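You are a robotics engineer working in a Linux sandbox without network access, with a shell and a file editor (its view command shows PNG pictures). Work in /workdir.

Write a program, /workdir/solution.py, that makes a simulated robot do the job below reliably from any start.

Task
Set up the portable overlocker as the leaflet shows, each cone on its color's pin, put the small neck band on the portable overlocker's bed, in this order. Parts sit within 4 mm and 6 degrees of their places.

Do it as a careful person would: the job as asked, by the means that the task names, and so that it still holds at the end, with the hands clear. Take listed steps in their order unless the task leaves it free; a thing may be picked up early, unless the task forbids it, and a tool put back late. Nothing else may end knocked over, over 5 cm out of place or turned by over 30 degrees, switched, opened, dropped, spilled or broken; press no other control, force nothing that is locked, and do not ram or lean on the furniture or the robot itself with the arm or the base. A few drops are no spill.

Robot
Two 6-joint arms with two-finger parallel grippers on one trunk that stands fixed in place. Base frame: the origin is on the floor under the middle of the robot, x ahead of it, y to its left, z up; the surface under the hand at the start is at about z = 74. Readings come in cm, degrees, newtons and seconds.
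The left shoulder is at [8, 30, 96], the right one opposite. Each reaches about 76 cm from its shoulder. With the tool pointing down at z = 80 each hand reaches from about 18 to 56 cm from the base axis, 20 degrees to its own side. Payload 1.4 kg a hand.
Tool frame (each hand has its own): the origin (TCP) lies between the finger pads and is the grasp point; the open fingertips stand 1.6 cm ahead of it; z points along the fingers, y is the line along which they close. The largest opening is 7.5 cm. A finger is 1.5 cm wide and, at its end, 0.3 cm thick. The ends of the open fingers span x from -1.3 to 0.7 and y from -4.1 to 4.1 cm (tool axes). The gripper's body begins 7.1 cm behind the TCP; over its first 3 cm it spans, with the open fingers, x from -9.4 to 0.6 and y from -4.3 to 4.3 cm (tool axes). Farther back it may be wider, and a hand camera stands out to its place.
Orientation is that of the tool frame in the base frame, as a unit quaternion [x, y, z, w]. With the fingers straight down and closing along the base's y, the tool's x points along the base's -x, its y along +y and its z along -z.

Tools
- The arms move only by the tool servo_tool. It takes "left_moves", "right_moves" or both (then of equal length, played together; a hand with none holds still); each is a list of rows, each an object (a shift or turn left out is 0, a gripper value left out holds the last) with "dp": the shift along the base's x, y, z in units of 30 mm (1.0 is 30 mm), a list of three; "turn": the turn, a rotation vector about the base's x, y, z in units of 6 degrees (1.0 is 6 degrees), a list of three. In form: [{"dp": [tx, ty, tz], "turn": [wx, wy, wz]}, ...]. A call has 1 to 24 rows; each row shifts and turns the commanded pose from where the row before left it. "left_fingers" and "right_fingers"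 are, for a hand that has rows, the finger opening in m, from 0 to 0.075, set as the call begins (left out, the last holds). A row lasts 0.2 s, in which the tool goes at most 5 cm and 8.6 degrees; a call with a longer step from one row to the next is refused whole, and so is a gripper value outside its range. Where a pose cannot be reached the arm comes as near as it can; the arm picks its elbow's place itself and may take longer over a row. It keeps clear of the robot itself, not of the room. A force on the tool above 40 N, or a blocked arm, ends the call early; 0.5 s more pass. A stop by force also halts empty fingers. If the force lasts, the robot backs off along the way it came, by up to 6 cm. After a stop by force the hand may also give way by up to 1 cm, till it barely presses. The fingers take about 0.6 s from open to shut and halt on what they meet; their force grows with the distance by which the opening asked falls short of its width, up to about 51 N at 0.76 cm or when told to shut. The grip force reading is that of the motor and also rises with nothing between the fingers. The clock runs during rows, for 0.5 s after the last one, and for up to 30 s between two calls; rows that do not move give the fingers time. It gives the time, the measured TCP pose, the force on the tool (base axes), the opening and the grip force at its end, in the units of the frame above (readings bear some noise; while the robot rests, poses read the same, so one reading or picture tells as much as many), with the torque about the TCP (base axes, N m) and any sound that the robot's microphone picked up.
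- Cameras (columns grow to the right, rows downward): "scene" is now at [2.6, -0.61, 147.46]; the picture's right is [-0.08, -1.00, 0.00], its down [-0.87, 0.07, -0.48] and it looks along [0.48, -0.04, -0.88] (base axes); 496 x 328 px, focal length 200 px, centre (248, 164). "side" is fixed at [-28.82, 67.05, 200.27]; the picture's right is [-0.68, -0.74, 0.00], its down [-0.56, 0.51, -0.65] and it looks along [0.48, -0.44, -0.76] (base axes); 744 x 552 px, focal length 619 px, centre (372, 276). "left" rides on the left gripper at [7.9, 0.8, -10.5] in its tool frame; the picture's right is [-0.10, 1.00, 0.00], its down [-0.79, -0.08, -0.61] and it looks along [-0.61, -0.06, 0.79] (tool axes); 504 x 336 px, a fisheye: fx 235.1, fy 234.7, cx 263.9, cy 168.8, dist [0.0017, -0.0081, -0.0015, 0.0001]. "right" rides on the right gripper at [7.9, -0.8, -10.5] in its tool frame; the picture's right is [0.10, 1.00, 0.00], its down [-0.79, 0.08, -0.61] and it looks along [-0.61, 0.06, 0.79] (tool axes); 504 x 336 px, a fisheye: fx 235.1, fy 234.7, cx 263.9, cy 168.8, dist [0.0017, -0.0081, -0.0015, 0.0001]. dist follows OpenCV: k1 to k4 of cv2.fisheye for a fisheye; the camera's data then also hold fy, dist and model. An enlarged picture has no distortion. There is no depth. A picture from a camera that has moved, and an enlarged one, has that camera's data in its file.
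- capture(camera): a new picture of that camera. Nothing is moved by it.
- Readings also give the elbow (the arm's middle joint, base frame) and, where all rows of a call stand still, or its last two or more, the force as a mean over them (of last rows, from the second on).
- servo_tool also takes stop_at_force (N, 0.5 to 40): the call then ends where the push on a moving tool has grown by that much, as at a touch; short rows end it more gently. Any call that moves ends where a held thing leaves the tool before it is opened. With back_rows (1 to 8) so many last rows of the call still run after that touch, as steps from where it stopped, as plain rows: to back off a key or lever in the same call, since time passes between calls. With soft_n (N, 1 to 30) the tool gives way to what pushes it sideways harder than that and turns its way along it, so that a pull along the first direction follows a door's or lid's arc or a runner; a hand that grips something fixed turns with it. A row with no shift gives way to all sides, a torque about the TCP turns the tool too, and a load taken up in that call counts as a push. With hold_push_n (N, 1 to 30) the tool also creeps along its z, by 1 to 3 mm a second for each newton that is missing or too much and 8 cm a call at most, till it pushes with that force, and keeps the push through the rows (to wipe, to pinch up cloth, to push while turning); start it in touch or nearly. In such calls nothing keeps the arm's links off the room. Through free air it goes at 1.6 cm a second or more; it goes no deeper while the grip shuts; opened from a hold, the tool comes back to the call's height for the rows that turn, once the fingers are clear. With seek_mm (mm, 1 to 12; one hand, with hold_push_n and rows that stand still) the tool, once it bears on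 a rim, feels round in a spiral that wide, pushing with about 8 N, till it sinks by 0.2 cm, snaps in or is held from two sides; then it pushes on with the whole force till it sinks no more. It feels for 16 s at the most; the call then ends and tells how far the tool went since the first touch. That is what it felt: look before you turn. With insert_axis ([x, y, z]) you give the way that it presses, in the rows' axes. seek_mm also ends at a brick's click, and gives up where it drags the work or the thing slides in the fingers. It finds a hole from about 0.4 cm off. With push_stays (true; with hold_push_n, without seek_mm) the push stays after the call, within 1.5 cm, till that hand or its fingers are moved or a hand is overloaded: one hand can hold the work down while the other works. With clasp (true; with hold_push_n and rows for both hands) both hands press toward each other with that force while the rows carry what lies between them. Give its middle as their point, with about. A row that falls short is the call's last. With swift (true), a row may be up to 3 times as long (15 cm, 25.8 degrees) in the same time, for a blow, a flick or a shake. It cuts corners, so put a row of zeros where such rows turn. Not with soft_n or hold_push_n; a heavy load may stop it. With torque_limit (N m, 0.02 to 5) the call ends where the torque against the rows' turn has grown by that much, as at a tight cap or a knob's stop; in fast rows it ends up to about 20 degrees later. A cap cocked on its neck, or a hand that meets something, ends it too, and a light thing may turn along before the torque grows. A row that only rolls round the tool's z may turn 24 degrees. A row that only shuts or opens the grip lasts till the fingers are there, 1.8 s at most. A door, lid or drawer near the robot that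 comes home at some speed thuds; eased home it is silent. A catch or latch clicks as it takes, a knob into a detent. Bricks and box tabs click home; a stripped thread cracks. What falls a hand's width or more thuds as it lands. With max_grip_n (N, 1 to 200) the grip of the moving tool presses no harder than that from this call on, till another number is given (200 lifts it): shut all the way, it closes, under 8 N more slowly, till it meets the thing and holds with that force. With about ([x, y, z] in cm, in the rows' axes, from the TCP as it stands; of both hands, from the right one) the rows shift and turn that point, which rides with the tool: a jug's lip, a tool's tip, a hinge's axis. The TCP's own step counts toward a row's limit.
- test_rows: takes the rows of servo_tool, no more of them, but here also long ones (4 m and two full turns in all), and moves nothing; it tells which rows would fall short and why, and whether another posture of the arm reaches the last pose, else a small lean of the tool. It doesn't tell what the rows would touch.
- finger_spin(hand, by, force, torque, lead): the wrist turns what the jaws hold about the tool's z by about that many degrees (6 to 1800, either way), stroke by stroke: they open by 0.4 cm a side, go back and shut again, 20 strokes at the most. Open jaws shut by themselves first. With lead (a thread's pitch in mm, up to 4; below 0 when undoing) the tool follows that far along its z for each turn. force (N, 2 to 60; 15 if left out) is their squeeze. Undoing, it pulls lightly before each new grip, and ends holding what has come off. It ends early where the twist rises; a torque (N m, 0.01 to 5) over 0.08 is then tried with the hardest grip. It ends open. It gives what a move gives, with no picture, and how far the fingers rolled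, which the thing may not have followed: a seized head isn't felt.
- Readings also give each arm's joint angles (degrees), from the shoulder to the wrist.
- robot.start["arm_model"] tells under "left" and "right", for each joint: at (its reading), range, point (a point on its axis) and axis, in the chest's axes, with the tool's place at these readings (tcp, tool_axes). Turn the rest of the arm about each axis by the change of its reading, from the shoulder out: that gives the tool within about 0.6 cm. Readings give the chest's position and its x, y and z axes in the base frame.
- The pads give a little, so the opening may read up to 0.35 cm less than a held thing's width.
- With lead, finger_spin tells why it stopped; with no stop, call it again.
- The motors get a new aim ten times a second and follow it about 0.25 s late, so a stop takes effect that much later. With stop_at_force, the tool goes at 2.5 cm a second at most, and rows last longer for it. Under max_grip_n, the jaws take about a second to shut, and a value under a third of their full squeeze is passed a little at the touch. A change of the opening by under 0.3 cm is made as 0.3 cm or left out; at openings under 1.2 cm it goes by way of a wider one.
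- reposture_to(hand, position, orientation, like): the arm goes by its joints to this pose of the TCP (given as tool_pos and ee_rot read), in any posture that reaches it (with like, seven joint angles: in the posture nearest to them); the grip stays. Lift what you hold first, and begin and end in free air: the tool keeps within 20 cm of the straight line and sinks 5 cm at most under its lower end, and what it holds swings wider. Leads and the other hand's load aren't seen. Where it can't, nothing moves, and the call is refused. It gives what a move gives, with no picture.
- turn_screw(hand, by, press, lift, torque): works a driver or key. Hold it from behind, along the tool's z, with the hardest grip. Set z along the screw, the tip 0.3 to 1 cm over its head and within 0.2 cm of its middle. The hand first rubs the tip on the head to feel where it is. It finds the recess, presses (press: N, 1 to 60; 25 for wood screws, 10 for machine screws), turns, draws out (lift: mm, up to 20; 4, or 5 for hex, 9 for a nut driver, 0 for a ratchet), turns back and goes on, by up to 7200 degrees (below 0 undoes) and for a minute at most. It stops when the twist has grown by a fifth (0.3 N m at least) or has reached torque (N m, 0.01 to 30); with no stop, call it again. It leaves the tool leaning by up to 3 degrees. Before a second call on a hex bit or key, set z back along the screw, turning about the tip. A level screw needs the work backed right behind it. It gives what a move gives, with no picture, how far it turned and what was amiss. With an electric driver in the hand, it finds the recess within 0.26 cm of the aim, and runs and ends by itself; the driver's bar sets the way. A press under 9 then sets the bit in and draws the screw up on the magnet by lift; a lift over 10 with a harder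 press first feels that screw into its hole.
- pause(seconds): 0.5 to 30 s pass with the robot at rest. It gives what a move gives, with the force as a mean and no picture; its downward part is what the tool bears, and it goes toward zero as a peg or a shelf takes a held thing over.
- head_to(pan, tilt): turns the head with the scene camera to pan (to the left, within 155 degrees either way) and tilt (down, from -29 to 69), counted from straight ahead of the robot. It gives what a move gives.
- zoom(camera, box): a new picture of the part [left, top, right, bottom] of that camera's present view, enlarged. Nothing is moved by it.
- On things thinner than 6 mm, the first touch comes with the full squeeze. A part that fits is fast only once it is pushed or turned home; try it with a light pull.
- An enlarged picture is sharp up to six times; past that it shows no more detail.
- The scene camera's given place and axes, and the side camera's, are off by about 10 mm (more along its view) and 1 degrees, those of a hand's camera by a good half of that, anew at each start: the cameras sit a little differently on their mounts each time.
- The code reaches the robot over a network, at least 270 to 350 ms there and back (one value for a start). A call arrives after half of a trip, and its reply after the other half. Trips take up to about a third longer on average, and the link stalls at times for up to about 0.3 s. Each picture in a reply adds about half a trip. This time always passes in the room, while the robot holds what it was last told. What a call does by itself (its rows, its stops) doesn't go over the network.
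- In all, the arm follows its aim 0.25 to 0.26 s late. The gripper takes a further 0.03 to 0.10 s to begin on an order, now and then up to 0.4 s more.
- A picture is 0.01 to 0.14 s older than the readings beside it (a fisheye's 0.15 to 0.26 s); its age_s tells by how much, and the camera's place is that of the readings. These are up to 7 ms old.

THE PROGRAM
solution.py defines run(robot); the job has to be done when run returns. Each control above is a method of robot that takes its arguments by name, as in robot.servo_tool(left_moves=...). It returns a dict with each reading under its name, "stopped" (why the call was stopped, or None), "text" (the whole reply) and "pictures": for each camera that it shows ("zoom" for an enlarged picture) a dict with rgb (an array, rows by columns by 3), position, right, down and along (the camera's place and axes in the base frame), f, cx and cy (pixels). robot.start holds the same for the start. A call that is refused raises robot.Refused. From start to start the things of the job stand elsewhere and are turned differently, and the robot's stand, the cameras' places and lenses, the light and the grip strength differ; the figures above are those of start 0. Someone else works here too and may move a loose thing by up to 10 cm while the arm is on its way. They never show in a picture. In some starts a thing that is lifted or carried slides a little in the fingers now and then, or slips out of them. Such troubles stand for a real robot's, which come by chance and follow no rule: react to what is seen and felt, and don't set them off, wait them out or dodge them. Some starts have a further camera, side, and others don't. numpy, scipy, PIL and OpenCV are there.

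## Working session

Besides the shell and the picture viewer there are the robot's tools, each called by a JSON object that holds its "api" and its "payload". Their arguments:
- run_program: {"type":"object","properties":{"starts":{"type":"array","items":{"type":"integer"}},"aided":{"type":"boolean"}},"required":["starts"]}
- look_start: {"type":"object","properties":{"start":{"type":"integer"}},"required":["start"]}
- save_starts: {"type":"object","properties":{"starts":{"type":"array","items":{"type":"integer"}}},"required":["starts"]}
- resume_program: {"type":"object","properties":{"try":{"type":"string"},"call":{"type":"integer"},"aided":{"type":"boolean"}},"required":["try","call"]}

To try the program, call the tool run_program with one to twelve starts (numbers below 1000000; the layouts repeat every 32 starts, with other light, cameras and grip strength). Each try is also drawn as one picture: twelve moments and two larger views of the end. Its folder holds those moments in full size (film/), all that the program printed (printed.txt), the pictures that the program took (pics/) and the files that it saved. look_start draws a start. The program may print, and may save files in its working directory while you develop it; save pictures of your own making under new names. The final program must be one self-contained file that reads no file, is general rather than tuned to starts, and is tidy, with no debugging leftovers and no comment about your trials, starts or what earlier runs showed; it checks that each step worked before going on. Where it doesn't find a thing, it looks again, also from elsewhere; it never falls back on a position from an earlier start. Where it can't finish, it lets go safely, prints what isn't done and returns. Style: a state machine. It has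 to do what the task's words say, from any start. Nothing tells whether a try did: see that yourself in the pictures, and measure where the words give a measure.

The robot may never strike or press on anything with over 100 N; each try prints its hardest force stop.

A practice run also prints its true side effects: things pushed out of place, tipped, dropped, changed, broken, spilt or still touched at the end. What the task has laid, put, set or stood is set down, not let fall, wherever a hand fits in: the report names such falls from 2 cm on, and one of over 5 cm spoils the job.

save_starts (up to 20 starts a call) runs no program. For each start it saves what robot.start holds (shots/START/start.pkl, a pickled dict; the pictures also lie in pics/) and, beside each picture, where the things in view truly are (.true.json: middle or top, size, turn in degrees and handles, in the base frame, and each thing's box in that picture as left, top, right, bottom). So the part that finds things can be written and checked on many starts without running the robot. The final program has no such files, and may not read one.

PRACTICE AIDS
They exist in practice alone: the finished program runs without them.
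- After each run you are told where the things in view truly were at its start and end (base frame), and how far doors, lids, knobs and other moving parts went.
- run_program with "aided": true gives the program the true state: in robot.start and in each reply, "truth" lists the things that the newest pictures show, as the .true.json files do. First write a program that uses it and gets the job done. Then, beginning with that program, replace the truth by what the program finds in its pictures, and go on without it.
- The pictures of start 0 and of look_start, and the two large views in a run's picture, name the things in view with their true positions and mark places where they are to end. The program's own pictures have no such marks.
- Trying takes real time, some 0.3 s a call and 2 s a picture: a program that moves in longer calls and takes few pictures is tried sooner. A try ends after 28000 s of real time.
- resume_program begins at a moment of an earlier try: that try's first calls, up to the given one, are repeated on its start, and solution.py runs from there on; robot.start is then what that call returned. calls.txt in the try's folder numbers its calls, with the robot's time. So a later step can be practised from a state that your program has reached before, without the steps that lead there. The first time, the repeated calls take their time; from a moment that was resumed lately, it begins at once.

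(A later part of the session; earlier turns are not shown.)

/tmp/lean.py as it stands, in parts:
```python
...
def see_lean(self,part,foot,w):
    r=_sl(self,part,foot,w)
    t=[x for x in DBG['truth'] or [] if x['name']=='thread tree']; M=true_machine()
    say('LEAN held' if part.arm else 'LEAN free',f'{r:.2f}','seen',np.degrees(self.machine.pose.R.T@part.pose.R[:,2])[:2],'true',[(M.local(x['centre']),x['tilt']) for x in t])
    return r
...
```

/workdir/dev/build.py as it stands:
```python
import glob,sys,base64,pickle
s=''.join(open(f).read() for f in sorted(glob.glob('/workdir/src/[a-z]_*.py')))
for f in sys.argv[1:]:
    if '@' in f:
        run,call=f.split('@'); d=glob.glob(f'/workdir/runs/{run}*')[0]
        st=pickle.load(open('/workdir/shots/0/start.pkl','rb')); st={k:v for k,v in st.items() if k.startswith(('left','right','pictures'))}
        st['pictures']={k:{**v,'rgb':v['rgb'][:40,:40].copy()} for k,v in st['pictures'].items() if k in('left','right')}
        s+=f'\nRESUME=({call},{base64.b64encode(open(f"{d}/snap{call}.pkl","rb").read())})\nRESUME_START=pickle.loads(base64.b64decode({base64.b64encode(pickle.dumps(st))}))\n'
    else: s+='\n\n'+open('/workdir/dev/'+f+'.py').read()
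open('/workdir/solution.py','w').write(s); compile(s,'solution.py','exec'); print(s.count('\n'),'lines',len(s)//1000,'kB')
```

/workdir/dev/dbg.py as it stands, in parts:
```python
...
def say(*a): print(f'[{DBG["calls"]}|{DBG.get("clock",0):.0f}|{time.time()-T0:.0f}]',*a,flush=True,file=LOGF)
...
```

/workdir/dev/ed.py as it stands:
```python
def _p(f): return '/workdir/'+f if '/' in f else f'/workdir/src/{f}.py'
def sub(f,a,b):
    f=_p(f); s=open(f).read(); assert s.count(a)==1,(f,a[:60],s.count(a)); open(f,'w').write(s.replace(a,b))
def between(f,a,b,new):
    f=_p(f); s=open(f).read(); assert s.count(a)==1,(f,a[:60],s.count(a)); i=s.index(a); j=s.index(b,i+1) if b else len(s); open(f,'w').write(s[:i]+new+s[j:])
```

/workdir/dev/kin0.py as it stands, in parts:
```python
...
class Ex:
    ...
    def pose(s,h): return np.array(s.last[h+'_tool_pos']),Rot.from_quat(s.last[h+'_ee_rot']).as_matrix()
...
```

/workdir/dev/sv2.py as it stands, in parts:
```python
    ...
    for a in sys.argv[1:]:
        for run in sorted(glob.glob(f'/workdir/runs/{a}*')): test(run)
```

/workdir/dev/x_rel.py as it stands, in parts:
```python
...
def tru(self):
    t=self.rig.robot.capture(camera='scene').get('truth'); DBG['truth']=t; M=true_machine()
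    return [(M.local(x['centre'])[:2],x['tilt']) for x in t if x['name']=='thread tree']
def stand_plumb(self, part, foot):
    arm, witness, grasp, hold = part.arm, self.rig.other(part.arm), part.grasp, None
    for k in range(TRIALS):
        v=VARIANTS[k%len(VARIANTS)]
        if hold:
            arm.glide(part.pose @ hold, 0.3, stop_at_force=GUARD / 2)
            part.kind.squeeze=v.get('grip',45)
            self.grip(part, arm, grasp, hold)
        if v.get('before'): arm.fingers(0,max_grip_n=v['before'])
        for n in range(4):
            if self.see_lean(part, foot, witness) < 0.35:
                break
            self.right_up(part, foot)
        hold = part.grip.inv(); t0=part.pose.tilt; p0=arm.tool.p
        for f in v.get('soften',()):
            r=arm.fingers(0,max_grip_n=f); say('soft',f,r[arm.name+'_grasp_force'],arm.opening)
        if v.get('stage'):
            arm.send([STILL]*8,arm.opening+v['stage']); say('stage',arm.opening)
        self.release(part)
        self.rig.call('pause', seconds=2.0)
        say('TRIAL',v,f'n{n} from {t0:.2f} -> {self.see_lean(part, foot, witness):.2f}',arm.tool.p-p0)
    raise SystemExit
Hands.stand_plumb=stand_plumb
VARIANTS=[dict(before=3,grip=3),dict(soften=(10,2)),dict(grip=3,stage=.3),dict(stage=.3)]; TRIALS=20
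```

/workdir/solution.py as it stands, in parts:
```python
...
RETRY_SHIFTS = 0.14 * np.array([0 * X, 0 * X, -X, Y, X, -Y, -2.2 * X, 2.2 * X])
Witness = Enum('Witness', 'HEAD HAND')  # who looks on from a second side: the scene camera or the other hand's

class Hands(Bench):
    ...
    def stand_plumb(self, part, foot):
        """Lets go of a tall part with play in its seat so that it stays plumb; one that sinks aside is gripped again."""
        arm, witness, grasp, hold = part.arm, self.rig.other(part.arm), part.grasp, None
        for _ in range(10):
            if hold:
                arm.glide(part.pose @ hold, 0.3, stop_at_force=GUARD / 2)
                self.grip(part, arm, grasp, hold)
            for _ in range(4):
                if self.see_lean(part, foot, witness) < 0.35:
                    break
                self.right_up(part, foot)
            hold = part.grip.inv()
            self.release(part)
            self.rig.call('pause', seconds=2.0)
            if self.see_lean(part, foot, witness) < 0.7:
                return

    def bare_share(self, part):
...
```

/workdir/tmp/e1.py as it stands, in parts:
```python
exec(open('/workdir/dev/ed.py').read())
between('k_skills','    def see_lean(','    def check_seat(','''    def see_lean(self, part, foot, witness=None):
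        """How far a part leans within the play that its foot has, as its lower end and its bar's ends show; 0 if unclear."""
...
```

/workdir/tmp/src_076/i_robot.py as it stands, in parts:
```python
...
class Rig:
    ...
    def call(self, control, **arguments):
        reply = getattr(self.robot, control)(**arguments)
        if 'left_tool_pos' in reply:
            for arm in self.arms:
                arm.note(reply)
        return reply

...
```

```bash
cd /workdir; d=$(ls -d runs/078*); grep -a -B4 "TRIAL" $d/log.txt | grep -a "LEAN\|TRIAL" | cut -c1-150 | sed 's/\[(array(//'; grep -a -B1 "LEAN free" $d/log.txt | grep -a refit | cut -c1-90; grep -n "STILL\b" src/*.py | head -3; grep -n "def row_of" -A5 src/*.py
```

```text
[559|939|386] LEAN held 0.31 seen [-0.28 -0.13] true [ 0. ,  0. , 17.7]), 0)]
[566|947|392] LEAN free 2.68 seen [-2.67 -0.06] true [-0.6,  0. , 17.7]), 3)]
[566|947|392] TRIAL {'before': 3, 'grip': 3} n1 from 0.31 -> 2.68 [-0.02  0.19 -0.31]
[588|973|417] LEAN free 1.25 seen [0.07 1.25] true [ 0.1,  0.3, 17.7]), 1)]
[588|973|417] TRIAL {'soften': (10, 2)} n1 from 0.33 -> 1.25 [ 0.12 -0.   -0.04]
[601|987|435] LEAN held 0.03 seen [ 0.01 -0.03] true [ 0.1,  0. , 17.7]), 0)]
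[609|998|443] LEAN free 0.13 seen [-0.02 -0.13] true [ 0. ,  0. , 17.7]), 0)]
[609|998|443] TRIAL {'grip': 3, 'stage': 0.3} n1 from 0.03 -> 0.13 [ 0.04  0.02 -0.1 ]
[616|1005|451] LEAN held 0.18 seen [ 0.   -0.18] true [ 0. ,  0. , 17.7]), 0)]
[624|1016|458] LEAN free 2.83 seen [-2.83  0.03] true [-0.6,  0. , 17.7]), 3)]
[624|1016|458] TRIAL {'stage': 0.3} n0 from 0.18 -> 2.83 [0.1  0.03 0.02]
[638|1033|476] LEAN held 0.14 seen [-0.13  0.05] true [ 0. ,  0.1, 17.7]), 0)]
[645|1042|481] LEAN free 1.65 seen [-0.08  1.65] true [ 0. ,  0.4, 17.7]), 2)]
[645|1042|481] TRIAL {'before': 3, 'grip': 3} n1 from 0.14 -> 1.65 [0.11 0.   0.01]
[673|1072|511] LEAN free 0.18 seen [-0.1  -0.15] true [-0.1,  0. , 17.7]), 0)]
[673|1072|511] TRIAL {'soften': (10, 2)} n2 from 0.16 -> 0.18 [0.   0.01 0.  ]
[680|1080|518] LEAN held 0.16 seen [-0.02 -0.16] true [ 0. ,  0. , 17.7]), 0)]
[688|1091|526] LEAN free 2.70 seen [-0.06 -2.7 ] true [ 0. , -0.6, 17.7]), 3)]
[688|1091|526] TRIAL {'grip': 3, 'stage': 0.3} n0 from 0.16 -> 2.70 [-0.01 -0.01 -0.01]
[701|1106|543] LEAN held 0.21 seen [-0.21 -0.01] true [ 0. ,  0.1, 17.7]), 0)]
[709|1116|550] LEAN free 1.63 seen [-0.34  1.59] true [ 0. ,  0.4, 17.7]), 2)]
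[709|1116|550] TRIAL {'stage': 0.3} n1 from 0.21 -> 1.63 [-0.12 -0.1   0.04]
[729|1138|571] LEAN held 0.21 seen [-0.21 -0.02] true [ 0. ,  0. , 17.7]), 0)]
[736|1146|576] LEAN free 2.50 seen [ 2.5  -0.15] true [ 0.6,  0. , 17.7]), 3)]
[736|1146|576] TRIAL {'before': 3, 'grip': 3} n2 from 0.21 -> 2.50 [-0.04  0.01 -0.02]
[758|1172|604] LEAN free 2.09 seen [-0.05 -2.09] true [ 0. , -0.5, 17.7]), 2)]
[758|1172|604] TRIAL {'soften': (10, 2)} n1 from 0.15 -> 2.09 [-0.02 -0.04 -0.01]
[777|1191|630] LEAN held 0.30 seen [0.17 0.25] true [ 0.1,  0.1, 17.7]), 0)]
[785|1202|637] LEAN free 0.11 seen [-0.02 -0.11] true [ 0. ,  0. , 17.7]), 0)]
[785|1202|637] TRIAL {'grip': 3, 'stage': 0.3} n2 from 0.30 -> 0.11 [ 0.01 -0.    0.02]
[792|1209|645] LEAN held 0.29 seen [ 0.27 -0.08] true [ 0.1,  0.1, 17.7]), 0)]
[800|1220|652] LEAN free 0.10 seen [-0.  -0.1] true [ 0.1,  0.1, 17.7]), 0)]
[800|1220|652] TRIAL {'stage': 0.3} n0 from 0.29 -> 0.10 [-0.    0.    0.01]
[808|1230|661] LEAN held 0.13 seen [ 0.06 -0.11] true [ 0.1,  0.1, 17.7]), 0)]
[815|1238|667] LEAN free 1.04 seen [ 1.03 -0.12] true [ 0.3,  0.1, 17.7]), 1)]
[815|1238|667] TRIAL {'before': 3, 'grip': 3} n0 from 0.13 -> 1.04 [-0.05 -0.06  0.03]
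[843|1268|698] LEAN free 0.12 seen [ 0.   -0.12] true [ 0. ,  0. , 17.7]), 0)]
[843|1268|698] TRIAL {'soften': (10, 2)} n2 from 0.22 -> 0.12 [ 0.   -0.01 -0.  ]
[856|1282|714] LEAN held 0.29 seen [-0.03 -0.29] true [ 0. ,  0. , 17.7]), 0)]
[864|1292|721] LEAN free 1.01 seen [-0.02  1.01] true [ 0. ,  0.3, 17.7]), 1)]
[864|1292|721] TRIAL {'grip': 3, 'stage': 0.3} n1 from 0.29 -> 1.01 [-0.02 -0.   -0.02]
[877|1306|736] LEAN held 0.23 seen [-0.06  0.22] true [ 0. ,  0.1, 17.7]), 0)]
[885|1316|742] LEAN free 0.14 seen [-0.03 -0.13] true [ 0. ,  0. , 17.7]), 0)]
[885|1316|742] TRIAL {'stage': 0.3} n1 from 0.23 -> 0.14 [0.05 0.03 0.02]
[893|1326|752] LEAN held 0.18 seen [-0.02 -0.18] true [ 0. ,  0. , 17.7]), 0)]
[900|1335|757] LEAN free 2.69 seen [-0.01 -2.68] true [ 0.1, -0.6, 17.7]), 3)]
[900|1335|757] TRIAL {'before': 3, 'grip': 3} n0 from 0.18 -> 2.69 [-0.    0.01  0.01]
[922|1360|783] LEAN free 2.54 seen [ 2.54 -0.13] true [ 0.6,  0.1, 17.7]), 3)]
[922|1360|783] TRIAL {'soften': (10, 2)} n1 from 0.24 -> 2.54 [-0.    0.02  0.02]
[941|1381|812] LEAN held 0.16 seen [ 0.07 -0.15] true [ 0. ,  0. , 17.7]), 0)]
[949|1392|820] LEAN free 2.70 seen [-0.07 -2.7 ] true [-0.1, -0.6, 17.7]), 3)]
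[949|1392|820] TRIAL {'grip': 3, 'stage': 0.3} n2 from 0.16 -> 2.70 [-0.05 -0.01  0.07]
[962|1406|833] LEAN held 0.10 seen [ 0.  -0.1] true [ 0. ,  0.1, 17.7]), 0)]
[970|1418|840] LEAN free 0.12 seen [-0.1  -0.07] true [ 0. ,  0. , 17.7]), 0)]
[970|1418|840] TRIAL {'stage': 0.3} n1 from 0.10 -> 0.12 [0.1  0.01 0.17]
[566|947|392] refit thread tree q0.80 at [ 0.04 -0.01  3.51] t2.7 y0.8 d0.05/2.4 err [-0.0
[588|973|417] refit thread tree q0.77 at [0.01 0.   3.5 ] t1.3 y0.7 d0.01/1.0 err [-0.08  
[609|998|443] refit thread tree q0.81 at [ 0.01 -0.    3.51] t0.1 y1.0 d0.02/0.1 err [ 0.0
[624|1016|458] refit thread tree q0.87 at [-0.   -0.04  3.49] t2.8 y0.6 d0.04/2.8 err [-0.
[645|1042|481] refit thread tree q0.80 at [-0.   -0.01  3.51] t1.7 y0.7 d0.01/1.6 err [-0.
[673|1072|511] refit thread tree q0.90 at [-0.04  0.02  3.49] t0.2 y0.7 d0.05/0.2 err [ 0.
[688|1091|526] refit thread tree q0.85 at [-0.04  0.06  3.5 ] t2.7 y0.6 d0.07/2.5 err [-0.
[709|1116|550] refit thread tree q0.80 at [ 0.03 -0.    3.49] t1.6 y0.5 d0.03/1.6 err [-0.
[736|1146|576] refit thread tree q0.81 at [-0.05  0.03  3.51] t2.5 y0.7 d0.06/2.7 err [-0.
[758|1172|604] refit thread tree q0.84 at [-0.03  0.03  3.5 ] t2.1 y0.6 d0.05/2.0 err [-0.
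[785|1202|637] refit thread tree q0.80 at [-0.    0.03  3.52] t0.1 y0.6 d0.04/0.4 err [-0.
[800|1220|652] refit thread tree q0.86 at [-0.    0.04  3.53] t0.1 y1.0 d0.05/0.4 err [-0.
[815|1238|667] refit thread tree q0.81 at [-0.02  0.05  3.51] t1.0 y0.7 d0.06/1.0 err [-0.
[843|1268|698] refit thread tree q0.76 at [-0.    0.02  3.51] t0.1 y0.3 d0.03/0.4 err [-0.
[864|1292|721] refit thread tree q0.78 at [0.01 0.   3.52] t1.0 y0.7 d0.03/1.3 err [ 0.01 
[885|1316|742] refit thread tree q0.84 at [-0.03  0.03  3.51] t0.1 y0.7 d0.04/0.4 err [-0.
[900|1335|757] refit thread tree q0.83 at [0.01 0.05 3.51] t2.7 y0.6 d0.05/2.5 err [-0.09 
[922|1360|783] refit thread tree q0.78 at [-0.06  0.06  3.5 ] t2.5 y0.7 d0.09/2.6 err [-0.
[949|1392|820] refit thread tree q0.85 at [-0.05  0.06  3.5 ] t2.7 y0.6 d0.08/2.6 err [ 0.
[970|1418|840] refit thread tree q0.80 at [-0.04  0.03  3.5 ] t0.1 y0.7 d0.05/0.1 err [-0.
src/i_robot.py:5:STILL = {'dp': [0, 0, 0]}
src/i_robot.py:72:        return self.send([STILL] * 3, opening, **options)
src/i_robot.py:133:            self.send([STILL] * count, hold_push_n=push, insert_axis=[0, 0, -1])
src/i_robot.py:16:def row_of(twist):
src/i_robot.py-17-    return {'dp': [float(v) / 3 for v in twist[:3]], 'turn': [float(v) / 6 for v in twist[3:]]}
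src/i_robot.py-18-
src/i_robot.py-19-
src/i_robot.py-20-def exposed_like(whole, tile):
src/i_robot.py-21-    """The pixels of an enlarged picture, made as bright as they are in the whole one."""
```

```bash
cd /workdir; sed -i '$d' dev/x_rel.py; echo "VARIANTS=[dict(stage=.13),dict(stage=.2),dict(stage=.3)]; TRIALS=27" >> dev/x_rel.py; python dev/build.py dbg x_lean x_rel 077@513
```

```text
3024 lines 26398 kB
```

{"api": "resume_program", "payload": {"try": "077_start201", "call": 513, "aided": true}}

```text
start 201: the program ran to its end; ended at 1623 s after 635 calls; force stops 0; side effects: none; picture: runs/079_start201/film.png
truly, at the start (base frame, cm): cone holder middle [22.5, 37.8, 76.5], turned 90.0 degrees; thread cone middle [57.1, 36.5, 79.6], turned -113.0 degrees; cone holder middle [22.5, 29.2, 76.5], turned 90.0 degrees; thread cone middle [37.5, 38.0, 80.4], turned 90.0 degrees; cone holder middle [27.2, 46.3, 75.7], turned 73.0 degrees; thread cone middle [46.5, 38.0, 80.4], turned 90.0 degrees; cone holder middle [29.5, 29.2, 76.5], turned 90.0 degrees; thread cone middle [37.5, 29.0, 80.4], turned 90.0 degrees; thread tree middle [48.6, -37.2, 89.0], turned 2.0 degrees; bed extension middle [48.0, -22.3, 78.4], turned -88.0 degrees; trim catcher middle [48.3, -30.5, 76.8], turned 2.0 degrees; small neck band middle [26.5, -24.3, 74.2], its own corners [[23.0, -32.2, 74.1], [29.6, -32.3, 74.1], [29.9, -32.2, 74.2], [23.3, -32.2, 74.3]], 55% lying open; portable overlocker's bed top [26.7, 1.7, 83.5], turned 0.0 degrees; cone board middle [35.0, 33.5, 75.1], turned -90.0 degrees; fittings board middle [48.3, -29.5, 76.0], turned -88.0 degrees; orange shorts middle [47.5, -49.5, 78.2], its own corners (two of the hem, then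 the upper outer ends) [[42.7, -46.7, 74.1], [46.1, -55.1, 74.1], [51.3, -51.9, 74.4], [51.2, -47.0, 74.1]], the middle of its top edge [54.9, -47.5, 74.2], 19% lying open
truly, at the end (base frame, cm): cone holder middle [25.5, 18.6, 79.2], turned 62.0 degrees; thread cone middle [25.6, 18.4, 83.5], turned -153.0 degrees; thread cone middle [32.6, 18.7, 83.5], turned 55.0 degrees; thread cone middle [42.9, 18.6, 83.5], turned 61.0 degrees; thread cone middle [50.0, 18.7, 83.5], turned 72.0 degrees; thread tree middle [38.3, 18.7, 91.7], turned 0.0 degrees; bed extension middle [24.6, 1.6, 79.8], turned 0.0 degrees; trim catcher middle [47.4, -11.2, 77.2], turned 180.0 degrees; small neck band middle [26.5, -24.3, 74.2], its own corners [[23.0, -32.2, 74.1], [29.6, -32.3, 74.1], [29.9, -32.2, 74.2], [23.3, -32.2, 74.3]], 55% lying open; portable overlocker's bed top [26.7, 1.7, 83.5], turned 0.0 degrees; portable overlocker middle [38.5, 4.5, 86.7], turned 0.0 degrees; cone board middle [35.0, 33.5, 75.1], turned -90.0 degrees; grey cardigan middle [49.5, 55.9, 76.8], its own corners (two of the hem, then the upper outer ends) [[50.3, 63.3, 74.3], [56.5, 48.0, 74.3], [49.4, 50.4, 74.5], [43.8, 56.1, 74.2]], the middle of its top edge [55.3, 58.6, 74.2], 16% lying open
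real 698s, cpu 78s, 1148 calls, 270 MB
```

```bash
cd /workdir; d=$(ls -d runs/079*); grep -a "TRIAL\|soft \|stage \|SETB\|STOP\|LEAN free" $d/log.txt | cut -d']' -f2- | cut -c1-60 | paste - - -
```

```text
 stage 1.52	 LEAN free 2.53 seen [2.52 0.09] true [(array([ 0.6,  0. , 1	 TRIAL {'stage': 0.13} n3 from 0.16 -> 2.53 [ 0.05  0.19 -0.
 stage 1.64	 LEAN free 3.46 seen [ 2.51 -2.38] true [(array([ 0.6, -0.5,	 TRIAL {'stage': 0.2} n2 from 0.32 -> 3.46 [-0.    0.08 -0.0
 stage 1.72	 LEAN free 2.09 seen [-2.09 -0.02] true [(array([-0.5,  0. ,	 TRIAL {'stage': 0.3} n2 from 0.30 -> 2.09 [0.07 0.05 0.07]
 stage 1.52	 LEAN free 0.98 seen [-0.09  0.97] true [(array([ 0. ,  0.3,	 TRIAL {'stage': 0.13} n1 from 0.32 -> 0.98 [ 0.04  0.06 -0.
 stage 1.64	 LEAN free 0.12 seen [-0.03 -0.11] true [(array([ 0. ,  0. ,	 TRIAL {'stage': 0.2} n2 from 0.16 -> 0.12 [-0.01  0.04 -0.0
 stage 1.72	 LEAN free 2.72 seen [ 0.02 -2.72] true [(array([-0.1, -0.6,	 TRIAL {'stage': 0.3} n0 from 0.06 -> 2.72 [ 0.01  0.02 -0. 
 stage 1.52	 LEAN free 0.13 seen [-0.11 -0.07] true [(array([ 0. ,  0.1,	 TRIAL {'stage': 0.13} n1 from 0.19 -> 0.13 [-0.05 -0.02  0.
 stage 1.64	 LEAN free 2.42 seen [-0.08  2.42] true [(array([ 0. ,  0.6,	 TRIAL {'stage': 0.2} n0 from 0.08 -> 2.42 [0.02 0.02 0.01]
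 stage 1.72	 LEAN free 1.34 seen [-0.08  1.34] true [(array([ 0. ,  0.4,	 TRIAL {'stage': 0.3} n1 from 0.25 -> 1.34 [-0.02 -0.   -0.0
 stage 1.52	 LEAN free 2.60 seen [-0.97  2.42] true [(array([-0.2,  0.6,	 TRIAL {'stage': 0.13} n1 from 0.28 -> 2.60 [-0.07  0.01 -0.
 stage 1.64	 LEAN free 0.10 seen [-0.01 -0.1 ] true [(array([ 0. , -0.1,	 TRIAL {'stage': 0.2} n3 from 0.32 -> 0.10 [ 0.02  0.05 -0.0
 stage 1.72	 LEAN free 1.24 seen [ 1.23 -0.11] true [(array([ 0.3,  0. ,	 TRIAL {'stage': 0.3} n0 from 0.32 -> 1.24 [-0.    0.01  0.0
 stage 1.52	 LEAN free 2.58 seen [ 0.14 -2.57] true [(array([ 0. , -0.6,	 TRIAL {'stage': 0.13} n1 from 0.22 -> 2.58 [-0.    0.02  0.
 stage 1.64	 LEAN free 3.41 seen [ 2.52 -2.29] true [(array([ 0.6, -0.5,	 TRIAL {'stage': 0.2} n1 from 0.24 -> 3.41 [ 0.04 -0.04  0.0
 stage 1.72	 LEAN free 2.52 seen [ 0.58 -2.45] true [(array([ 0.1, -0.5,	 TRIAL {'stage': 0.3} n1 from 0.29 -> 2.52 [-0.01 -0.03  0.0
 stage 1.52	 LEAN free 2.69 seen [ 0.23 -2.68] true [(array([ 0.1, -0.6,	 TRIAL {'stage': 0.13} n2 from 0.30 -> 2.69 [ 0.03 -0.02  0.
 stage 1.64	 LEAN free 2.45 seen [-2.45 -0.07] true [(array([-0.6,  0. ,	 TRIAL {'stage': 0.2} n3 from 0.19 -> 2.45 [0.08 0.05 0.13]
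 stage 1.72	 LEAN free 1.76 seen [0.03 1.76] true [(array([ 0.1,  0.4, 1	 TRIAL {'stage': 0.3} n1 from 0.26 -> 1.76 [ 0.01 -0.02 -0.0
 stage 1.52	 LEAN free 1.66 seen [-0.02  1.66] true [(array([ 0.1,  0.4,	 TRIAL {'stage': 0.13} n1 from 0.04 -> 1.66 [-0.02 -0.03  0.
 stage 1.64	 LEAN free 3.12 seen [-2.68  1.59] true [(array([-0.6,  0.4,	 TRIAL {'stage': 0.2} n1 from 0.15 -> 3.12 [ 0.05  0.08 -0.1
 stage 1.72	 LEAN free 1.53 seen [-0.03  1.53] true [(array([ 0. ,  0.4,	 TRIAL {'stage': 0.3} n1 from 0.07 -> 1.53 [ 0.06  0.06 -0.1
 stage 1.52	 LEAN free 2.70 seen [ 0.09 -2.69] true [(array([ 0. , -0.6,	 TRIAL {'stage': 0.13} n1 from 0.17 -> 2.70 [ 0.11 -0.01  0.
 stage 1.64	 LEAN free 0.06 seen [-0.05 -0.04] true [(array([ 0. ,  0. ,	 TRIAL {'stage': 0.2} n1 from 0.28 -> 0.06 [-0.04 -0.04  0.0
 stage 1.72	 LEAN free 0.11 seen [-0.02 -0.11] true [(array([ 0. ,  0. ,	 TRIAL {'stage': 0.3} n0 from 0.09 -> 0.11 [-0.    0.    0.0
 stage 1.52	 LEAN free 2.45 seen [-0.03  2.45] true [(array([ 0.1,  0.6,	 TRIAL {'stage': 0.13} n0 from 0.21 -> 2.45 [0.02 0.02 0.01]
 stage 1.64	 LEAN free 2.65 seen [-1.36  2.28] true [(array([-0.3,  0.5,	 TRIAL {'stage': 0.2} n2 from 0.07 -> 2.65 [0.04 0.06 0.04]
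 stage 1.68	 LEAN free 2.54 seen [ 2.53 -0.13] true [(array([ 0.6,  0. ,	 TRIAL {'stage': 0.3} n1 from 0.16 -> 2.54 [0.11 0.01 0.06]
```

```bash
cd /workdir; python - <<'E'
exec(open('/workdir/dev/ed.py').read())
sub('dev/x_rel.py','''    raise SystemExit
''','''        if .7<part.pose.tilt<1.7:
            for _ in range(3):
                for _ in range(2): self.rig.call('pause', seconds=30.0)
                say('CREEP',self.see_lean(part, foot, witness),tru(self))
            DBG['n']+=1
            if DBG['n']==2: break
    raise SystemExit
''')
E
python dev/build.py dbg x_lean x_rel 077@513
```

```text
3030 lines 26398 kB
```

{"api": "resume_program", "payload": {"try": "077_start201", "call": 513, "aided": true}}

```text
start 201: the program ran to its end; ended at 1445 s after 189 calls; force stops 0; side effects: none; picture: runs/080_start201/film.png
truly, at the start (base frame, cm): cone holder middle [22.5, 37.8, 76.5], turned 90.0 degrees; thread cone middle [57.1, 36.5, 79.6], turned -113.0 degrees; cone holder middle [22.5, 29.2, 76.5], turned 90.0 degrees; thread cone middle [37.5, 38.0, 80.4], turned 90.0 degrees; cone holder middle [27.2, 46.3, 75.7], turned 73.0 degrees; thread cone middle [46.5, 38.0, 80.4], turned 90.0 degrees; cone holder middle [29.5, 29.2, 76.5], turned 90.0 degrees; thread cone middle [37.5, 29.0, 80.4], turned 90.0 degrees; thread tree middle [48.6, -37.2, 89.0], turned 2.0 degrees; bed extension middle [48.0, -22.3, 78.4], turned -88.0 degrees; trim catcher middle [48.3, -30.5, 76.8], turned 2.0 degrees; small neck band middle [26.5, -24.3, 74.2], its own corners [[23.0, -32.2, 74.1], [29.6, -32.3, 74.1], [29.9, -32.2, 74.2], [23.3, -32.2, 74.3]], 55% lying open; portable overlocker's bed top [26.7, 1.7, 83.5],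 turned 0.0 degrees; cone board middle [35.0, 33.5, 75.1], turned -90.0 degrees; fittings board middle [48.3, -29.5, 76.0], turned -88.0 degrees; orange shorts middle [47.5, -49.5, 78.2], its own corners (two of the hem, then the upper outer ends) [[42.7, -46.7, 74.1], [46.1, -55.1, 74.1], [51.3, -51.9, 74.4], [51.2, -47.0, 74.1]], the middle of its top edge [54.9, -47.5, 74.2], 19% lying open
truly, at the end (base frame, cm): cone holder middle [25.5, 18.6, 79.2], turned 62.0 degrees; thread cone middle [25.6, 18.4, 83.5], turned -153.0 degrees; thread cone middle [32.6, 18.7, 83.5], turned 55.0 degrees; thread cone middle [42.9, 18.6, 83.5], turned 61.0 degrees; thread cone middle [50.0, 18.7, 83.5], turned 72.0 degrees; thread tree middle [38.0, 18.8, 91.7], turned 0.0 degrees; bed extension middle [24.6, 1.6, 79.8], turned 0.0 degrees; trim catcher middle [47.4, -11.2, 77.2], turned 180.0 degrees; small neck band middle [26.5, -24.3, 74.2], its own corners [[23.0, -32.2, 74.1], [29.6, -32.3, 74.1], [29.9, -32.2, 74.2], [23.3, -32.2, 74.3]], 55% lying open; portable overlocker's bed top [26.7, 1.7, 83.5], turned 0.0 degrees; portable overlocker middle [38.5, 4.5, 86.7], turned 0.0 degrees; cone board middle [35.0, 33.5, 75.1], turned -90.0 degrees; grey cardigan middle [49.5, 55.9, 76.8], its own corners (two of the hem, then the upper outer ends) [[50.3, 63.3, 74.3], [56.5, 48.0, 74.3], [49.4, 50.4, 74.5], [43.8, 56.1, 74.2]], the middle of its top edge [55.3, 58.6, 74.2], 16% lying open
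real 273s, cpu 22s, 696 calls, 261 MB
```

```bash
cd /workdir; d=$(ls -d runs/080*); grep -a "TRIAL\|CREEP" $d/log.txt | cut -c1-120
```

```text
[570|951|72] TRIAL {'stage': 0.13} n2 from 0.23 -> 1.55 [-0.09  0.14 -0.33]
[577|1017|90] CREEP 1.5349300379760855 [(array([0.3, 0.3]), 2)]
[584|1083|108] CREEP 1.5079265636621657 [(array([0.3, 0.3]), 2)]
[591|1149|126] CREEP 1.5405364122080605 [(array([0.3, 0.3]), 2)]
[618|1179|158] TRIAL {'stage': 0.2} n2 from 0.08 -> 0.10 [0.16 0.03 0.05]
[633|1197|174] TRIAL {'stage': 0.3} n0 from 0.25 -> 2.51 [-0.01 -0.01  0.  ]
[660|1227|206] TRIAL {'stage': 0.13} n2 from 0.22 -> 0.07 [-0.05 -0.01 -0.08]
[675|1245|222] TRIAL {'stage': 0.2} n0 from 0.35 -> 1.36 [ 0.   -0.01  0.01]
[682|1310|240] CREEP 1.3895619418758034 [(array([0.3, 0.1]), 1)]
[689|1377|257] CREEP 1.3982386232775883 [(array([0.3, 0.1]), 1)]
[696|1443|273] CREEP 1.3980963736906018 [(array([0.3, 0.1]), 1)]
```

```bash
cd /workdir; python - <<'E'
exec(open('/workdir/dev/ed.py').read())
sub('k_skills','''        for _ in range(10):
            if hold:''','''        for _ in range(20):
            if hold:''')
sub('k_skills','''            if self.see_lean(part, foot, witness) < 0.7:
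                return
''','''            if self.see_lean(part, foot, witness) < ALLOWED_LEAN:
                return
        print('not done: the %s still leans by %.1f degrees' % (part.name, part.pose.tilt))
''')
sub('k_skills','''Witness = Enum(''','''ALLOWED_LEAN = 1.2  # degrees; the tree's middle is then 3 mm from its place
Witness = Enum(''')
E
python dev/build.py; md5sum solution.py
```

```text
2836 lines 145 kB
e096d89716abc956fd81a662884a6dca  solution.py
```

{"api": "run_program", "payload": {"starts": [204,205,206,207,208,209]}}

```text
start 204: the program ran to its end; ended at 1353 s after 728 calls; force stops 0; side effects: none; picture: runs/081_start204/film.png
truly, at the start (base frame, cm): cone holder middle [22.5, 37.8, 76.5], turned 90.0 degrees; thread cone middle [46.5, 29.0, 80.4], turned 90.0 degrees; cone holder middle [22.5, 29.2, 76.5], turned 90.0 degrees; thread cone middle [37.5, 38.0, 80.4], turned 90.0 degrees; cone holder middle [31.3, 46.1, 75.7], turned -119.0 degrees; thread cone middle [59.5, 37.3, 76.3], turned 108.0 degrees; cone holder middle [29.5, 29.2, 76.5], turned 90.0 degrees; thread cone middle [38.1, 30.4, 80.4], turned 84.0 degrees; thread tree middle [48.2, -35.8, 89.0], turned 4.0 degrees; bed extension middle [47.3, -20.9, 78.4], turned -86.0 degrees; trim catcher middle [47.8, -29.1, 76.8], turned 4.0 degrees; small neck band middle [26.5, -24.3, 74.2], its own corners [[23.0, -32.2, 74.1], [29.6, -32.3, 74.1], [29.9, -32.2, 74.2], [23.3, -32.2, 74.3]], 55% lying open; portable overlocker's bed top [51.5, -9.8, 83.5], turned 89.0 degrees; fittings board middle [47.7, -28.1, 76.0], turned -86.0 degrees; grey cardigan middle [49.5, 55.9, 76.8], its own corners (two of the hem, then the upper outer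 ends) [[50.3, 63.3, 74.3], [56.5, 48.0, 74.3], [49.4, 50.4, 74.5], [43.8, 56.1, 74.2]], the middle of its top edge [55.3, 58.6, 74.2], 16% lying open; cone board middle [35.0, 33.5, 75.1], turned -90.0 degrees
truly, at the end (base frame, cm): cone holder middle [34.5, -10.8, 79.2], turned -60.0 degrees; thread cone middle [34.6, -10.8, 83.5], turned 34.0 degrees; cone holder middle [34.6, -3.7, 79.2], turned 19.0 degrees; thread cone middle [34.5, -3.8, 83.5], turned 19.0 degrees; cone holder middle [34.9, 13.6, 79.2], turned -179.0 degrees; thread cone middle [34.8, 6.6, 83.5], turned -38.0 degrees; cone holder middle [34.7, 6.7, 79.2], turned 70.0 degrees; thread cone middle [35.0, 13.6, 83.5], turned 45.0 degrees; thread tree middle [34.6, 1.5, 91.7], turned 89.0 degrees; bed extension middle [51.4, -12.0, 79.8], turned -91.0 degrees; trim catcher middle [64.5, 10.7, 77.2], turned 89.0 degrees; small neck band middle [51.1, -9.4, 83.9], its own corners [[43.7, -5.4, 83.6], [43.2, -12.0, 83.6], [43.2, -12.2, 83.8], [43.6, -5.6, 83.8]], 53% lying open; portable overlocker's bed top [51.5, -9.8, 83.5], turned 89.0 degrees
setback: the trim catcher is not where it was
setback: the hand met something at the trim catcher
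setback: the green cone has turned in the hand
all done

start 205: the program ran to its end; ended at 1131 s after 703 calls; force stops 0; side effects: none; picture: runs/081_start205/film.png
truly, at the start (base frame, cm): cone holder middle [27.5, 32.8, 76.5], turned 90.0 degrees; thread cone middle [61.5, 28.6, 79.6], turned -153.0 degrees; cone holder middle [27.5, 24.2, 76.5], turned 90.0 degrees; thread cone middle [42.5, 33.0, 80.4], turned 90.0 degrees; cone holder middle [35.1, 37.0, 76.3], turned -147.0 degrees; thread cone middle [52.5, 28.7, 80.4], turned -84.0 degrees; cone holder middle [34.5, 24.2, 76.5], turned 90.0 degrees; thread cone middle [42.5, 24.0, 80.4], turned 90.0 degrees; thread tree middle [51.8, -41.9, 89.0], turned 7.0 degrees; bed extension middle [50.0, -27.1, 78.4], turned -83.0 degrees; trim catcher middle [51.0, -35.2, 76.8], turned 7.0 degrees; small neck band middle [31.5, -29.3, 74.2], its own corners [[28.0, -37.2, 74.1], [34.6, -37.3, 74.1], [34.9, -37.2, 74.2], [28.3, -37.2, 74.3]], 55% lying open; portable overlocker's bed top [31.7, -3.3, 83.5], turned 0.0 degrees; cone board middle [40.0, 28.5, 75.1], turned -90.0 degrees; fittings board middle [50.9, -34.2, 76.0], turned -83.0 degrees; grey cardigan middle [54.5, 50.9, 76.8], its own corners (two of the hem, then the upper outer ends) [[55.3, 58.3, 74.3], [61.5, 43.0, 74.3], [54.4, 45.4, 74.5], [48.8, 51.1, 74.2]], the middle of its top edge [60.3, 53.6, 74.2], 16% lying open
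truly, at the end (base frame, cm): cone holder middle [37.6, 13.7, 79.2], turned 58.0 degrees; thread cone middle [30.7, 13.6, 83.5], turned 177.0 degrees; cone holder middle [30.5, 13.7, 79.2], turned 90.0 degrees; thread cone middle [37.6, 13.6, 83.5], turned 59.0 degrees; cone holder middle [55.0, 13.7, 79.2], turned 138.0 degrees; thread cone middle [47.9, 13.7, 83.5], turned -99.0 degrees; cone holder middle [47.9, 13.7, 79.2], turned 79.0 degrees; thread cone middle [55.0, 13.6, 83.5], turned 83.0 degrees; thread tree middle [42.7, 13.7, 91.7], turned 0.0 degrees; bed extension middle [29.5, -3.4, 79.8], turned 0.0 degrees; trim catcher middle [52.4, -16.2, 77.2], turned 180.0 degrees; small neck band middle [31.3, -3.7, 84.1], its own corners [[29.4, -11.8, 83.6], [35.8, -10.0, 83.6], [34.5, -11.5, 83.6], [27.8, -11.7, 83.7]], 55% lying open; portable overlocker's bed top [31.7, -3.3, 83.5], turned 0.0 degrees
all done

start 206: the program ran to its end; ended at 1224 s after 696 calls; force stops 0; side effects: none; picture: runs/081_start206/film.png
truly, at the start (base frame, cm): cone holder middle [22.5, 27.8, 76.5], turned 90.0 degrees; thread cone middle [46.5, 19.0, 80.4], turned 90.0 degrees; cone holder middle [22.5, 19.2, 76.5], turned 90.0 degrees; thread cone middle [44.0, 39.3, 77.4], turned -2.0 degrees; cone holder middle [35.3, 36.5, 75.7], turned -31.0 degrees; thread cone middle [56.9, 22.7, 79.6], turned -139.0 degrees; cone holder middle [29.5, 19.2, 76.5], turned 90.0 degrees; thread cone middle [37.3, 22.9, 80.4], turned 135.0 degrees; thread tree middle [47.6, -45.7, 89.0], turned 7.0 degrees; bed extension middle [45.9, -30.8, 78.4], turned -83.0 degrees; trim catcher middle [46.9, -39.0, 76.8], turned 7.0 degrees; small neck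 band middle [26.5, -34.3, 74.2], its own corners [[23.0, -42.2, 74.1], [29.6, -42.3, 74.1], [29.9, -42.2, 74.2], [23.3, -42.2, 74.3]], 55% lying open; portable overlocker's bed top [26.7, -8.3, 83.5], turned 0.0 degrees; cone board middle [35.0, 23.5, 75.1], turned -90.0 degrees; orange shorts middle [47.5, -59.5, 78.2], its own corners (two of the hem, then the upper outer ends) [[42.7, -56.7, 74.1], [46.1, -65.1, 74.1], [51.3, -61.9, 74.4], [51.2, -57.0, 74.1]], the middle of its top edge [54.9, -57.5, 74.2], 19% lying open; grey cardigan middle [49.4, 46.1, 76.6], its own corners (two of the hem, then the upper outer ends) [[50.3, 53.3, 74.3], [56.5, 38.0, 74.3], [49.2, 40.6, 74.5], [43.9, 46.2, 74.3]], the middle of its top edge [55.4, 48.6, 74.2], 16% lying open
truly, at the end (base frame, cm): cone holder middle [25.5, 8.7, 79.2], turned 71.0 degrees; thread cone middle [25.6, 8.6, 83.5], turned 55.0 degrees; cone holder middle [32.5, 8.7, 79.2], turned 120.0 degrees; thread cone middle [32.7, 8.8, 83.5], turned -125.0 degrees; cone holder middle [50.0, 8.7, 79.2], turned -58.0 degrees; thread cone middle [43.0, 8.7, 83.5], turned -155.0 degrees; cone holder middle [43.0, 8.7, 79.2], turned 115.0 degrees; thread cone middle [50.1, 8.6, 83.5], turned 124.0 degrees; thread tree middle [37.8, 9.0, 91.7], turned 0.0 degrees; bed extension middle [24.7, -8.4, 79.8], turned 0.0 degrees; trim catcher middle [47.4, -21.2, 77.2], turned -180.0 degrees; small neck band middle [25.1, -8.7, 84.1], its own corners [[27.7, -0.7, 83.6], [21.3, -1.6, 83.5], [21.5, -1.4, 83.7], [27.8, -0.8, 84.0]], 53% lying open; portable overlocker's bed top [26.7, -8.3, 83.5], turned 0.0 degrees
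setback: the hand did not get to the cone holder
setback: the hand did not get to the cone holder
all done

start 207: the program ran to its end; ended at 974 s after 602 calls; force stops 0; side effects: none; picture: runs/081_start207/film.png
truly, at the start (base frame, cm): cone holder middle [32.5, 37.8, 76.5], turned 90.0 degrees; thread cone middle [65.2, 30.8, 79.6], turned -55.0 degrees; cone holder middle [32.5, 29.2, 76.5], turned 90.0 degrees; thread cone middle [47.5, 38.0, 80.4], turned 90.0 degrees; cone holder middle [39.5, 37.8, 76.5], turned 90.0 degrees; thread cone middle [56.5, 38.0, 80.4], turned 90.0 degrees; cone holder middle [39.5, 29.2, 76.5], turned 90.0 degrees; thread cone middle [48.9, 28.4, 80.4], turned 17.0 degrees; thread tree middle [56.9, -35.6, 89.0], turned -7.0 degrees; bed extension middle [58.7, -20.7, 78.4], turned -97.0 degrees; trim catcher middle [57.7, -28.9, 76.8], turned -7.0 degrees; small neck band middle [36.5, -24.3, 74.2], its own corners [[33.0, -32.2, 74.1], [39.6, -32.3, 74.1], [39.9, -32.2, 74.2], [33.3, -32.2, 74.3]], 55% lying open; portable overlocker's bed top [36.7, 1.7, 83.5], turned 0.0 degrees; fittings board middle [57.8, -27.9, 76.0], turned -97.0 degrees; orange shorts middle [57.5, -49.5, 78.2], its own corners (two of the hem, then the upper outer ends) [[52.7, -46.7, 74.1], [56.1, -55.1, 74.1], [61.3, -51.9, 74.4], [61.2, -47.0, 74.1]], the middle of its top edge [64.9, -47.5, 74.2], 19% lying open; cone board middle [45.0, 33.5, 75.1], turned -90.0 degrees
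truly, at the end (base frame, cm): cone holder middle [42.6, 18.7, 79.2], turned 54.0 degrees; thread cone middle [35.8, 18.6, 83.5], turned -75.0 degrees; cone holder middle [35.6, 18.7, 79.2], turned 69.0 degrees; thread cone middle [42.7, 18.7, 83.5], turned 59.0 degrees; cone holder middle [60.0, 18.7, 79.2], turned 69.0 degrees; thread cone middle [53.0, 18.6, 83.5], turned 74.0 degrees; cone holder middle [53.0, 18.7, 79.2], turned 80.0 degrees; thread cone middle [60.1, 18.6, 83.5], turned 7.0 degrees; thread tree middle [47.7, 18.7, 91.7], turned 0.0 degrees; bed extension middle [34.5, 1.6, 79.8], turned 0.0 degrees; trim catcher middle [57.4, -11.1, 77.2], turned 1.0 degrees; small neck band middle [37.2, 1.4, 84.0], its own corners [[33.9, -6.4, 83.6], [40.5, -6.4, 83.6], [40.5, -6.3, 83.8], [33.9, -6.3, 83.8]], 51% lying open; portable overlocker's bed top [36.7, 1.7, 83.5], turned 0.0 degrees
all done

start 208: the program ran to its end; ended at 1052 s after 593 calls; force stops 0; side effects: none; picture: runs/081_start208/film.png
truly, at the start (base frame, cm): cone holder middle [28.1, 33.5, 76.5], turned 89.0 degrees; thread cone middle [52.0, 24.3, 80.4], turned 89.0 degrees; cone holder middle [28.0, 24.9, 76.5], turned 89.0 degrees; thread cone middle [47.3, 35.5, 80.4], turned 49.0 degrees; cone holder middle [35.1, 38.1, 76.2], turned 60.0 degrees; thread cone middle [63.4, 39.0, 76.3], turned 128.0 degrees; cone holder middle [35.0, 24.8, 76.5], turned 89.0 degrees; thread cone middle [43.0, 24.5, 80.4], turned 89.0 degrees; thread tree middle [52.4, -41.4, 89.0], turned -2.0 degrees; bed extension middle [52.8, -26.5, 78.4], turned -92.0 degrees; trim catcher middle [52.6, -34.7, 76.8], turned -2.0 degrees; small neck band middle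 [31.5, -29.3, 74.2], its own corners [[28.0, -37.2, 74.1], [34.6, -37.3, 74.1], [34.9, -37.2, 74.2], [28.3, -37.2, 74.3]], 55% lying open; portable overlocker's bed top [31.5, -1.8, 83.5], turned -1.0 degrees; cone board middle [40.5, 29.0, 75.1], turned -91.0 degrees; fittings board middle [52.6, -33.7, 76.0], turned -92.0 degrees; grey cardigan middle [54.5, 50.9, 76.8], its own corners (two of the hem, then the upper outer ends) [[55.3, 58.3, 74.3], [61.5, 43.0, 74.3], [54.4, 45.4, 74.5], [48.8, 51.1, 74.2]], the middle of its top edge [60.3, 53.6, 74.2], 16% lying open
truly, at the end (base frame, cm): cone holder middle [37.7, 15.1, 79.2], turned 57.0 degrees; thread cone middle [30.9, 15.2, 83.5], turned 68.0 degrees; cone holder middle [30.7, 15.2, 79.2], turned 83.0 degrees; thread cone middle [37.7, 15.0, 83.5], turned 16.0 degrees; cone holder middle [55.1, 14.7, 79.2], turned -16.0 degrees; thread cone middle [47.8, 14.8, 83.5], turned 35.0 degrees; cone holder middle [48.0, 14.9, 79.2], turned 79.0 degrees; thread cone middle [55.2, 14.5, 83.5], turned 79.0 degrees; thread tree middle [42.8, 14.9, 91.7], turned -1.0 degrees; bed extension middle [29.3, -1.7, 79.8], turned -1.0 degrees; trim catcher middle [52.0, -15.1, 77.2], turned 179.0 degrees; small neck band middle [32.0, -3.0, 84.4], its own corners [[26.2, -9.5, 83.6], [32.6, -11.3, 83.6], [36.0, -10.3, 83.6], [29.4, -10.2, 83.8]], 59% lying open; portable overlocker's bed top [31.5, -1.8, 83.5], turned -1.0 degrees
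all done

start 209: the program ran to its end; ended at 1174 s after 670 calls; force stops 0; side effects: none; picture: runs/081_start209/film.png
truly, at the start (base frame, cm): cone holder middle [27.5, 32.8, 76.5], turned 90.0 degrees; thread cone middle [51.5, 24.0, 80.4], turned 90.0 degrees; cone holder middle [27.5, 24.2, 76.5], turned 90.0 degrees; thread cone middle [44.2, 32.7, 80.4], turned 92.0 degrees; cone holder middle [34.5, 32.8, 76.5], turned 90.0 degrees; thread cone middle [61.6, 25.5, 79.6], turned 144.0 degrees; cone holder middle [34.5, 24.2, 76.5], turned 90.0 degrees; thread cone middle [42.5, 24.0, 80.4], turned 90.0 degrees; thread tree middle [51.7, -40.2, 89.0], turned -9.0 degrees; bed extension middle [54.1, -25.5, 78.4], turned -99.0 degrees; trim catcher middle [52.8, -33.6, 76.8], turned -9.0 degrees; small neck band middle [31.5, -29.3, 74.2], its own corners [[28.0, -37.2, 74.1], [34.6, -37.3, 74.1], [34.9, -37.2, 74.2], [28.3, -37.2, 74.3]], 55% lying open; portable overlocker's bed top [31.7, -3.3, 83.5], turned 0.0 degrees; cone board middle [40.0, 28.5, 75.1], turned -90.0 degrees; fittings board middle [52.9, -32.6, 76.0], turned -99.0 degrees; grey cardigan middle [54.5, 50.9, 76.8], its own corners (two of the hem, then the upper outer ends) [[55.3, 58.3, 74.3], [61.5, 43.0, 74.3], [54.4, 45.4, 74.5], [48.8, 51.1, 74.2]], the middle of its top edge [60.3, 53.6, 74.2], 16% lying open
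truly, at the end (base frame, cm): cone holder middle [37.5, 13.7, 79.2], turned 70.0 degrees; thread cone middle [30.6, 13.5, 83.5], turned 65.0 degrees; cone holder middle [30.6, 13.7, 79.2], turned 85.0 degrees; thread cone middle [37.6, 13.7, 83.5], turned 57.0 degrees; cone holder middle [54.9, 13.7, 79.2], turned 70.0 degrees; thread cone middle [48.1, 13.6, 83.5], turned 128.0 degrees; cone holder middle [48.0, 13.7, 79.2], turned 81.0 degrees; thread cone middle [55.0, 13.6, 83.5], turned 80.0 degrees; thread tree middle [42.7, 13.8, 91.7], turned 0.0 degrees; bed extension middle [29.7, -3.3, 79.8], turned 0.0 degrees; trim catcher middle [52.4, -16.2, 77.2], turned 0.0 degrees; small neck band middle [31.3, -3.3, 84.8], its own corners [[33.4, 4.6, 83.9], [28.6, 4.3, 83.8], [27.8, 3.9, 84.9], [33.7, 4.7, 85.1]], 46% lying open; portable overlocker's bed top [31.7, -3.3, 83.5], turned 0.0 degrees
setback: out of reach of the right arm
setback: out of reach of the right arm
all done
```

```bash
cd /workdir; cat >dev/ends.py <<'E'
import sys,glob,cv2,numpy as np
ims=[]
for d in sorted(sum((glob.glob(f'/workdir/runs/{a}*') for a in sys.argv[1:]),[])):
    im=cv2.imread(sorted(glob.glob(d+'/film/*.png'))[-1]); h,w=im.shape[:2]
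    c=cv2.resize(im[int(.16*h):int(.86*h),int(.2*w):int(.8*w)],(560,432),interpolation=cv2.INTER_CUBIC)
    cv2.putText(c,d.split('start')[-1],(8,28),0,1,(0,255,255),2); ims.append(c)
while len(ims)%3: ims.append(0*ims[0])
cv2.imwrite('/workdir/tmp/ends.png',np.vstack([np.hstack(ims[i:i+3]) for i in range(0,len(ims),3)]))
E
python dev/ends.py 081; sed -n 8,34p src/d_models.py; grep -n "def extension_shapes" -A8 src/d_models.py
```

```text
MACHINE_MIDDLE, TRAY = np.array([0, -12, 5.0]), (9.66, -29.7)


def machine_shapes():
    shapes = [
        Box((-16.07, 15.8), (-4.65, 3.88), (0, PLATE_TOP), 0.27, 'white'),
        Box((-16.08, 16.0), (-26.95, -4.78), (0.5, 2.36), 0.4, 'teal', 0.7, foot=0.5),
        Box((-10.23, 0.97), (-26.45, -7.23), (BASE_TOP, BED_TOP), 0.27, 'white', crease=0.3),
        Hull([(x, y, z) for x in (1, 15.8) for y, z in ((-16, 2), (-5, 2), (-5, 8), (-5.8, 10), (-8, 10.9), (-16, 10.9))]),
        Box((1.1, 15.86), (-26.65, -15.8), (BASE_TOP, BED_TOP), 0.3, 'white', 0.5, foot=0),
        Hull([(x, y, z) for x in (0.98, 16)
              for y, z in ((-26.8, 8.9), (-26.8, 9.6), (-26, 11.2), (-24, 12.6), (-15.7, 12.6), (-15.7, 8.9))]),
        Box((4.1, 16.1), (-23.0, -15.8), (7, 25.6), 1.7, 'white', 0.3, foot=0),
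        Box((-3.72, 4.14), (-22.96, -16.05), (16.7, 25.54), 0.6, 'teal', foot=1),
        Box((-2.6, 0.3), (-23.4, -17.8), (BED_TOP, 10.6), weight=0),
        Box((-1.8, 0.3), (-21.3, -17.8), (BED_TOP, 16.7), weight=0),
        Box((5, 15), (-24.6, -23), (20.5, 23.5), weight=0),
        Box((16, 17.9), (-23, -16), (9, 16), weight=0),
        Lathe(*TRAY, [(0.53, 0.8), (0.53, 2.15), (0.43, 2.25)], 'teal', foot=0.5, core=(5.44, 2.2)),
        Patch(*TRAY, 2.26, 0.26, 'lit', 0.4, (5.44, 2.2), mouth=True),
        Wire([(-9.9, -26.5, 2.35), (0.7, -26.5, 2.35)], unit(Z + 0.6 * Y), 'teal'),
        Wire([(1.4, -26.7, 2.35), (15.5, -26.7, 2.35)], unit(Z + 0.6 * Y), 'teal'),
        Box((-1.09, 1.09), (-1.09, 1.09), (PLATE_TOP, SOCKET_TOP), 0, 'grey', crease=0.5, step=0.2, foot=1),
        Patch(0, 0, SOCKET_TOP, 0.05, 'dark', core=(0.5, 0.5))]
    for colour, x in PINS.items():
        shapes += [Patch(x, 0, PLATE_TOP, 3.28, colour, step=0.3),
                   Lathe(x, 0, [(0.29, PLATE_TOP), (0.29, PIN_TOP - 0.2), (0.15, PIN_TOP)], colour, foot=0, step=0.3)]
51:def extension_shapes():
52-    return [Box((-9.6, 9.6), (-2.75, 2.75), (0, 7.3), 0.35, 'white', crease=0.3)]
53-
54-
55-def catcher_shapes():
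56-    core = (4.92, 1.67)
57-    shell = Lathe(0, 0, [(0.28, 0), (0.49, 0.09), (0.58, 0.3), (0.58, 4)], 'grey', core=core)
58-    shell.solid = False
59-    return [shell, Patch(0, 0, 4.01, 0.32, 'lit', 0.7, core, mouth=True), Patch(0, 0, 4.01, 0.56, 'lit', 0.5, core),
```

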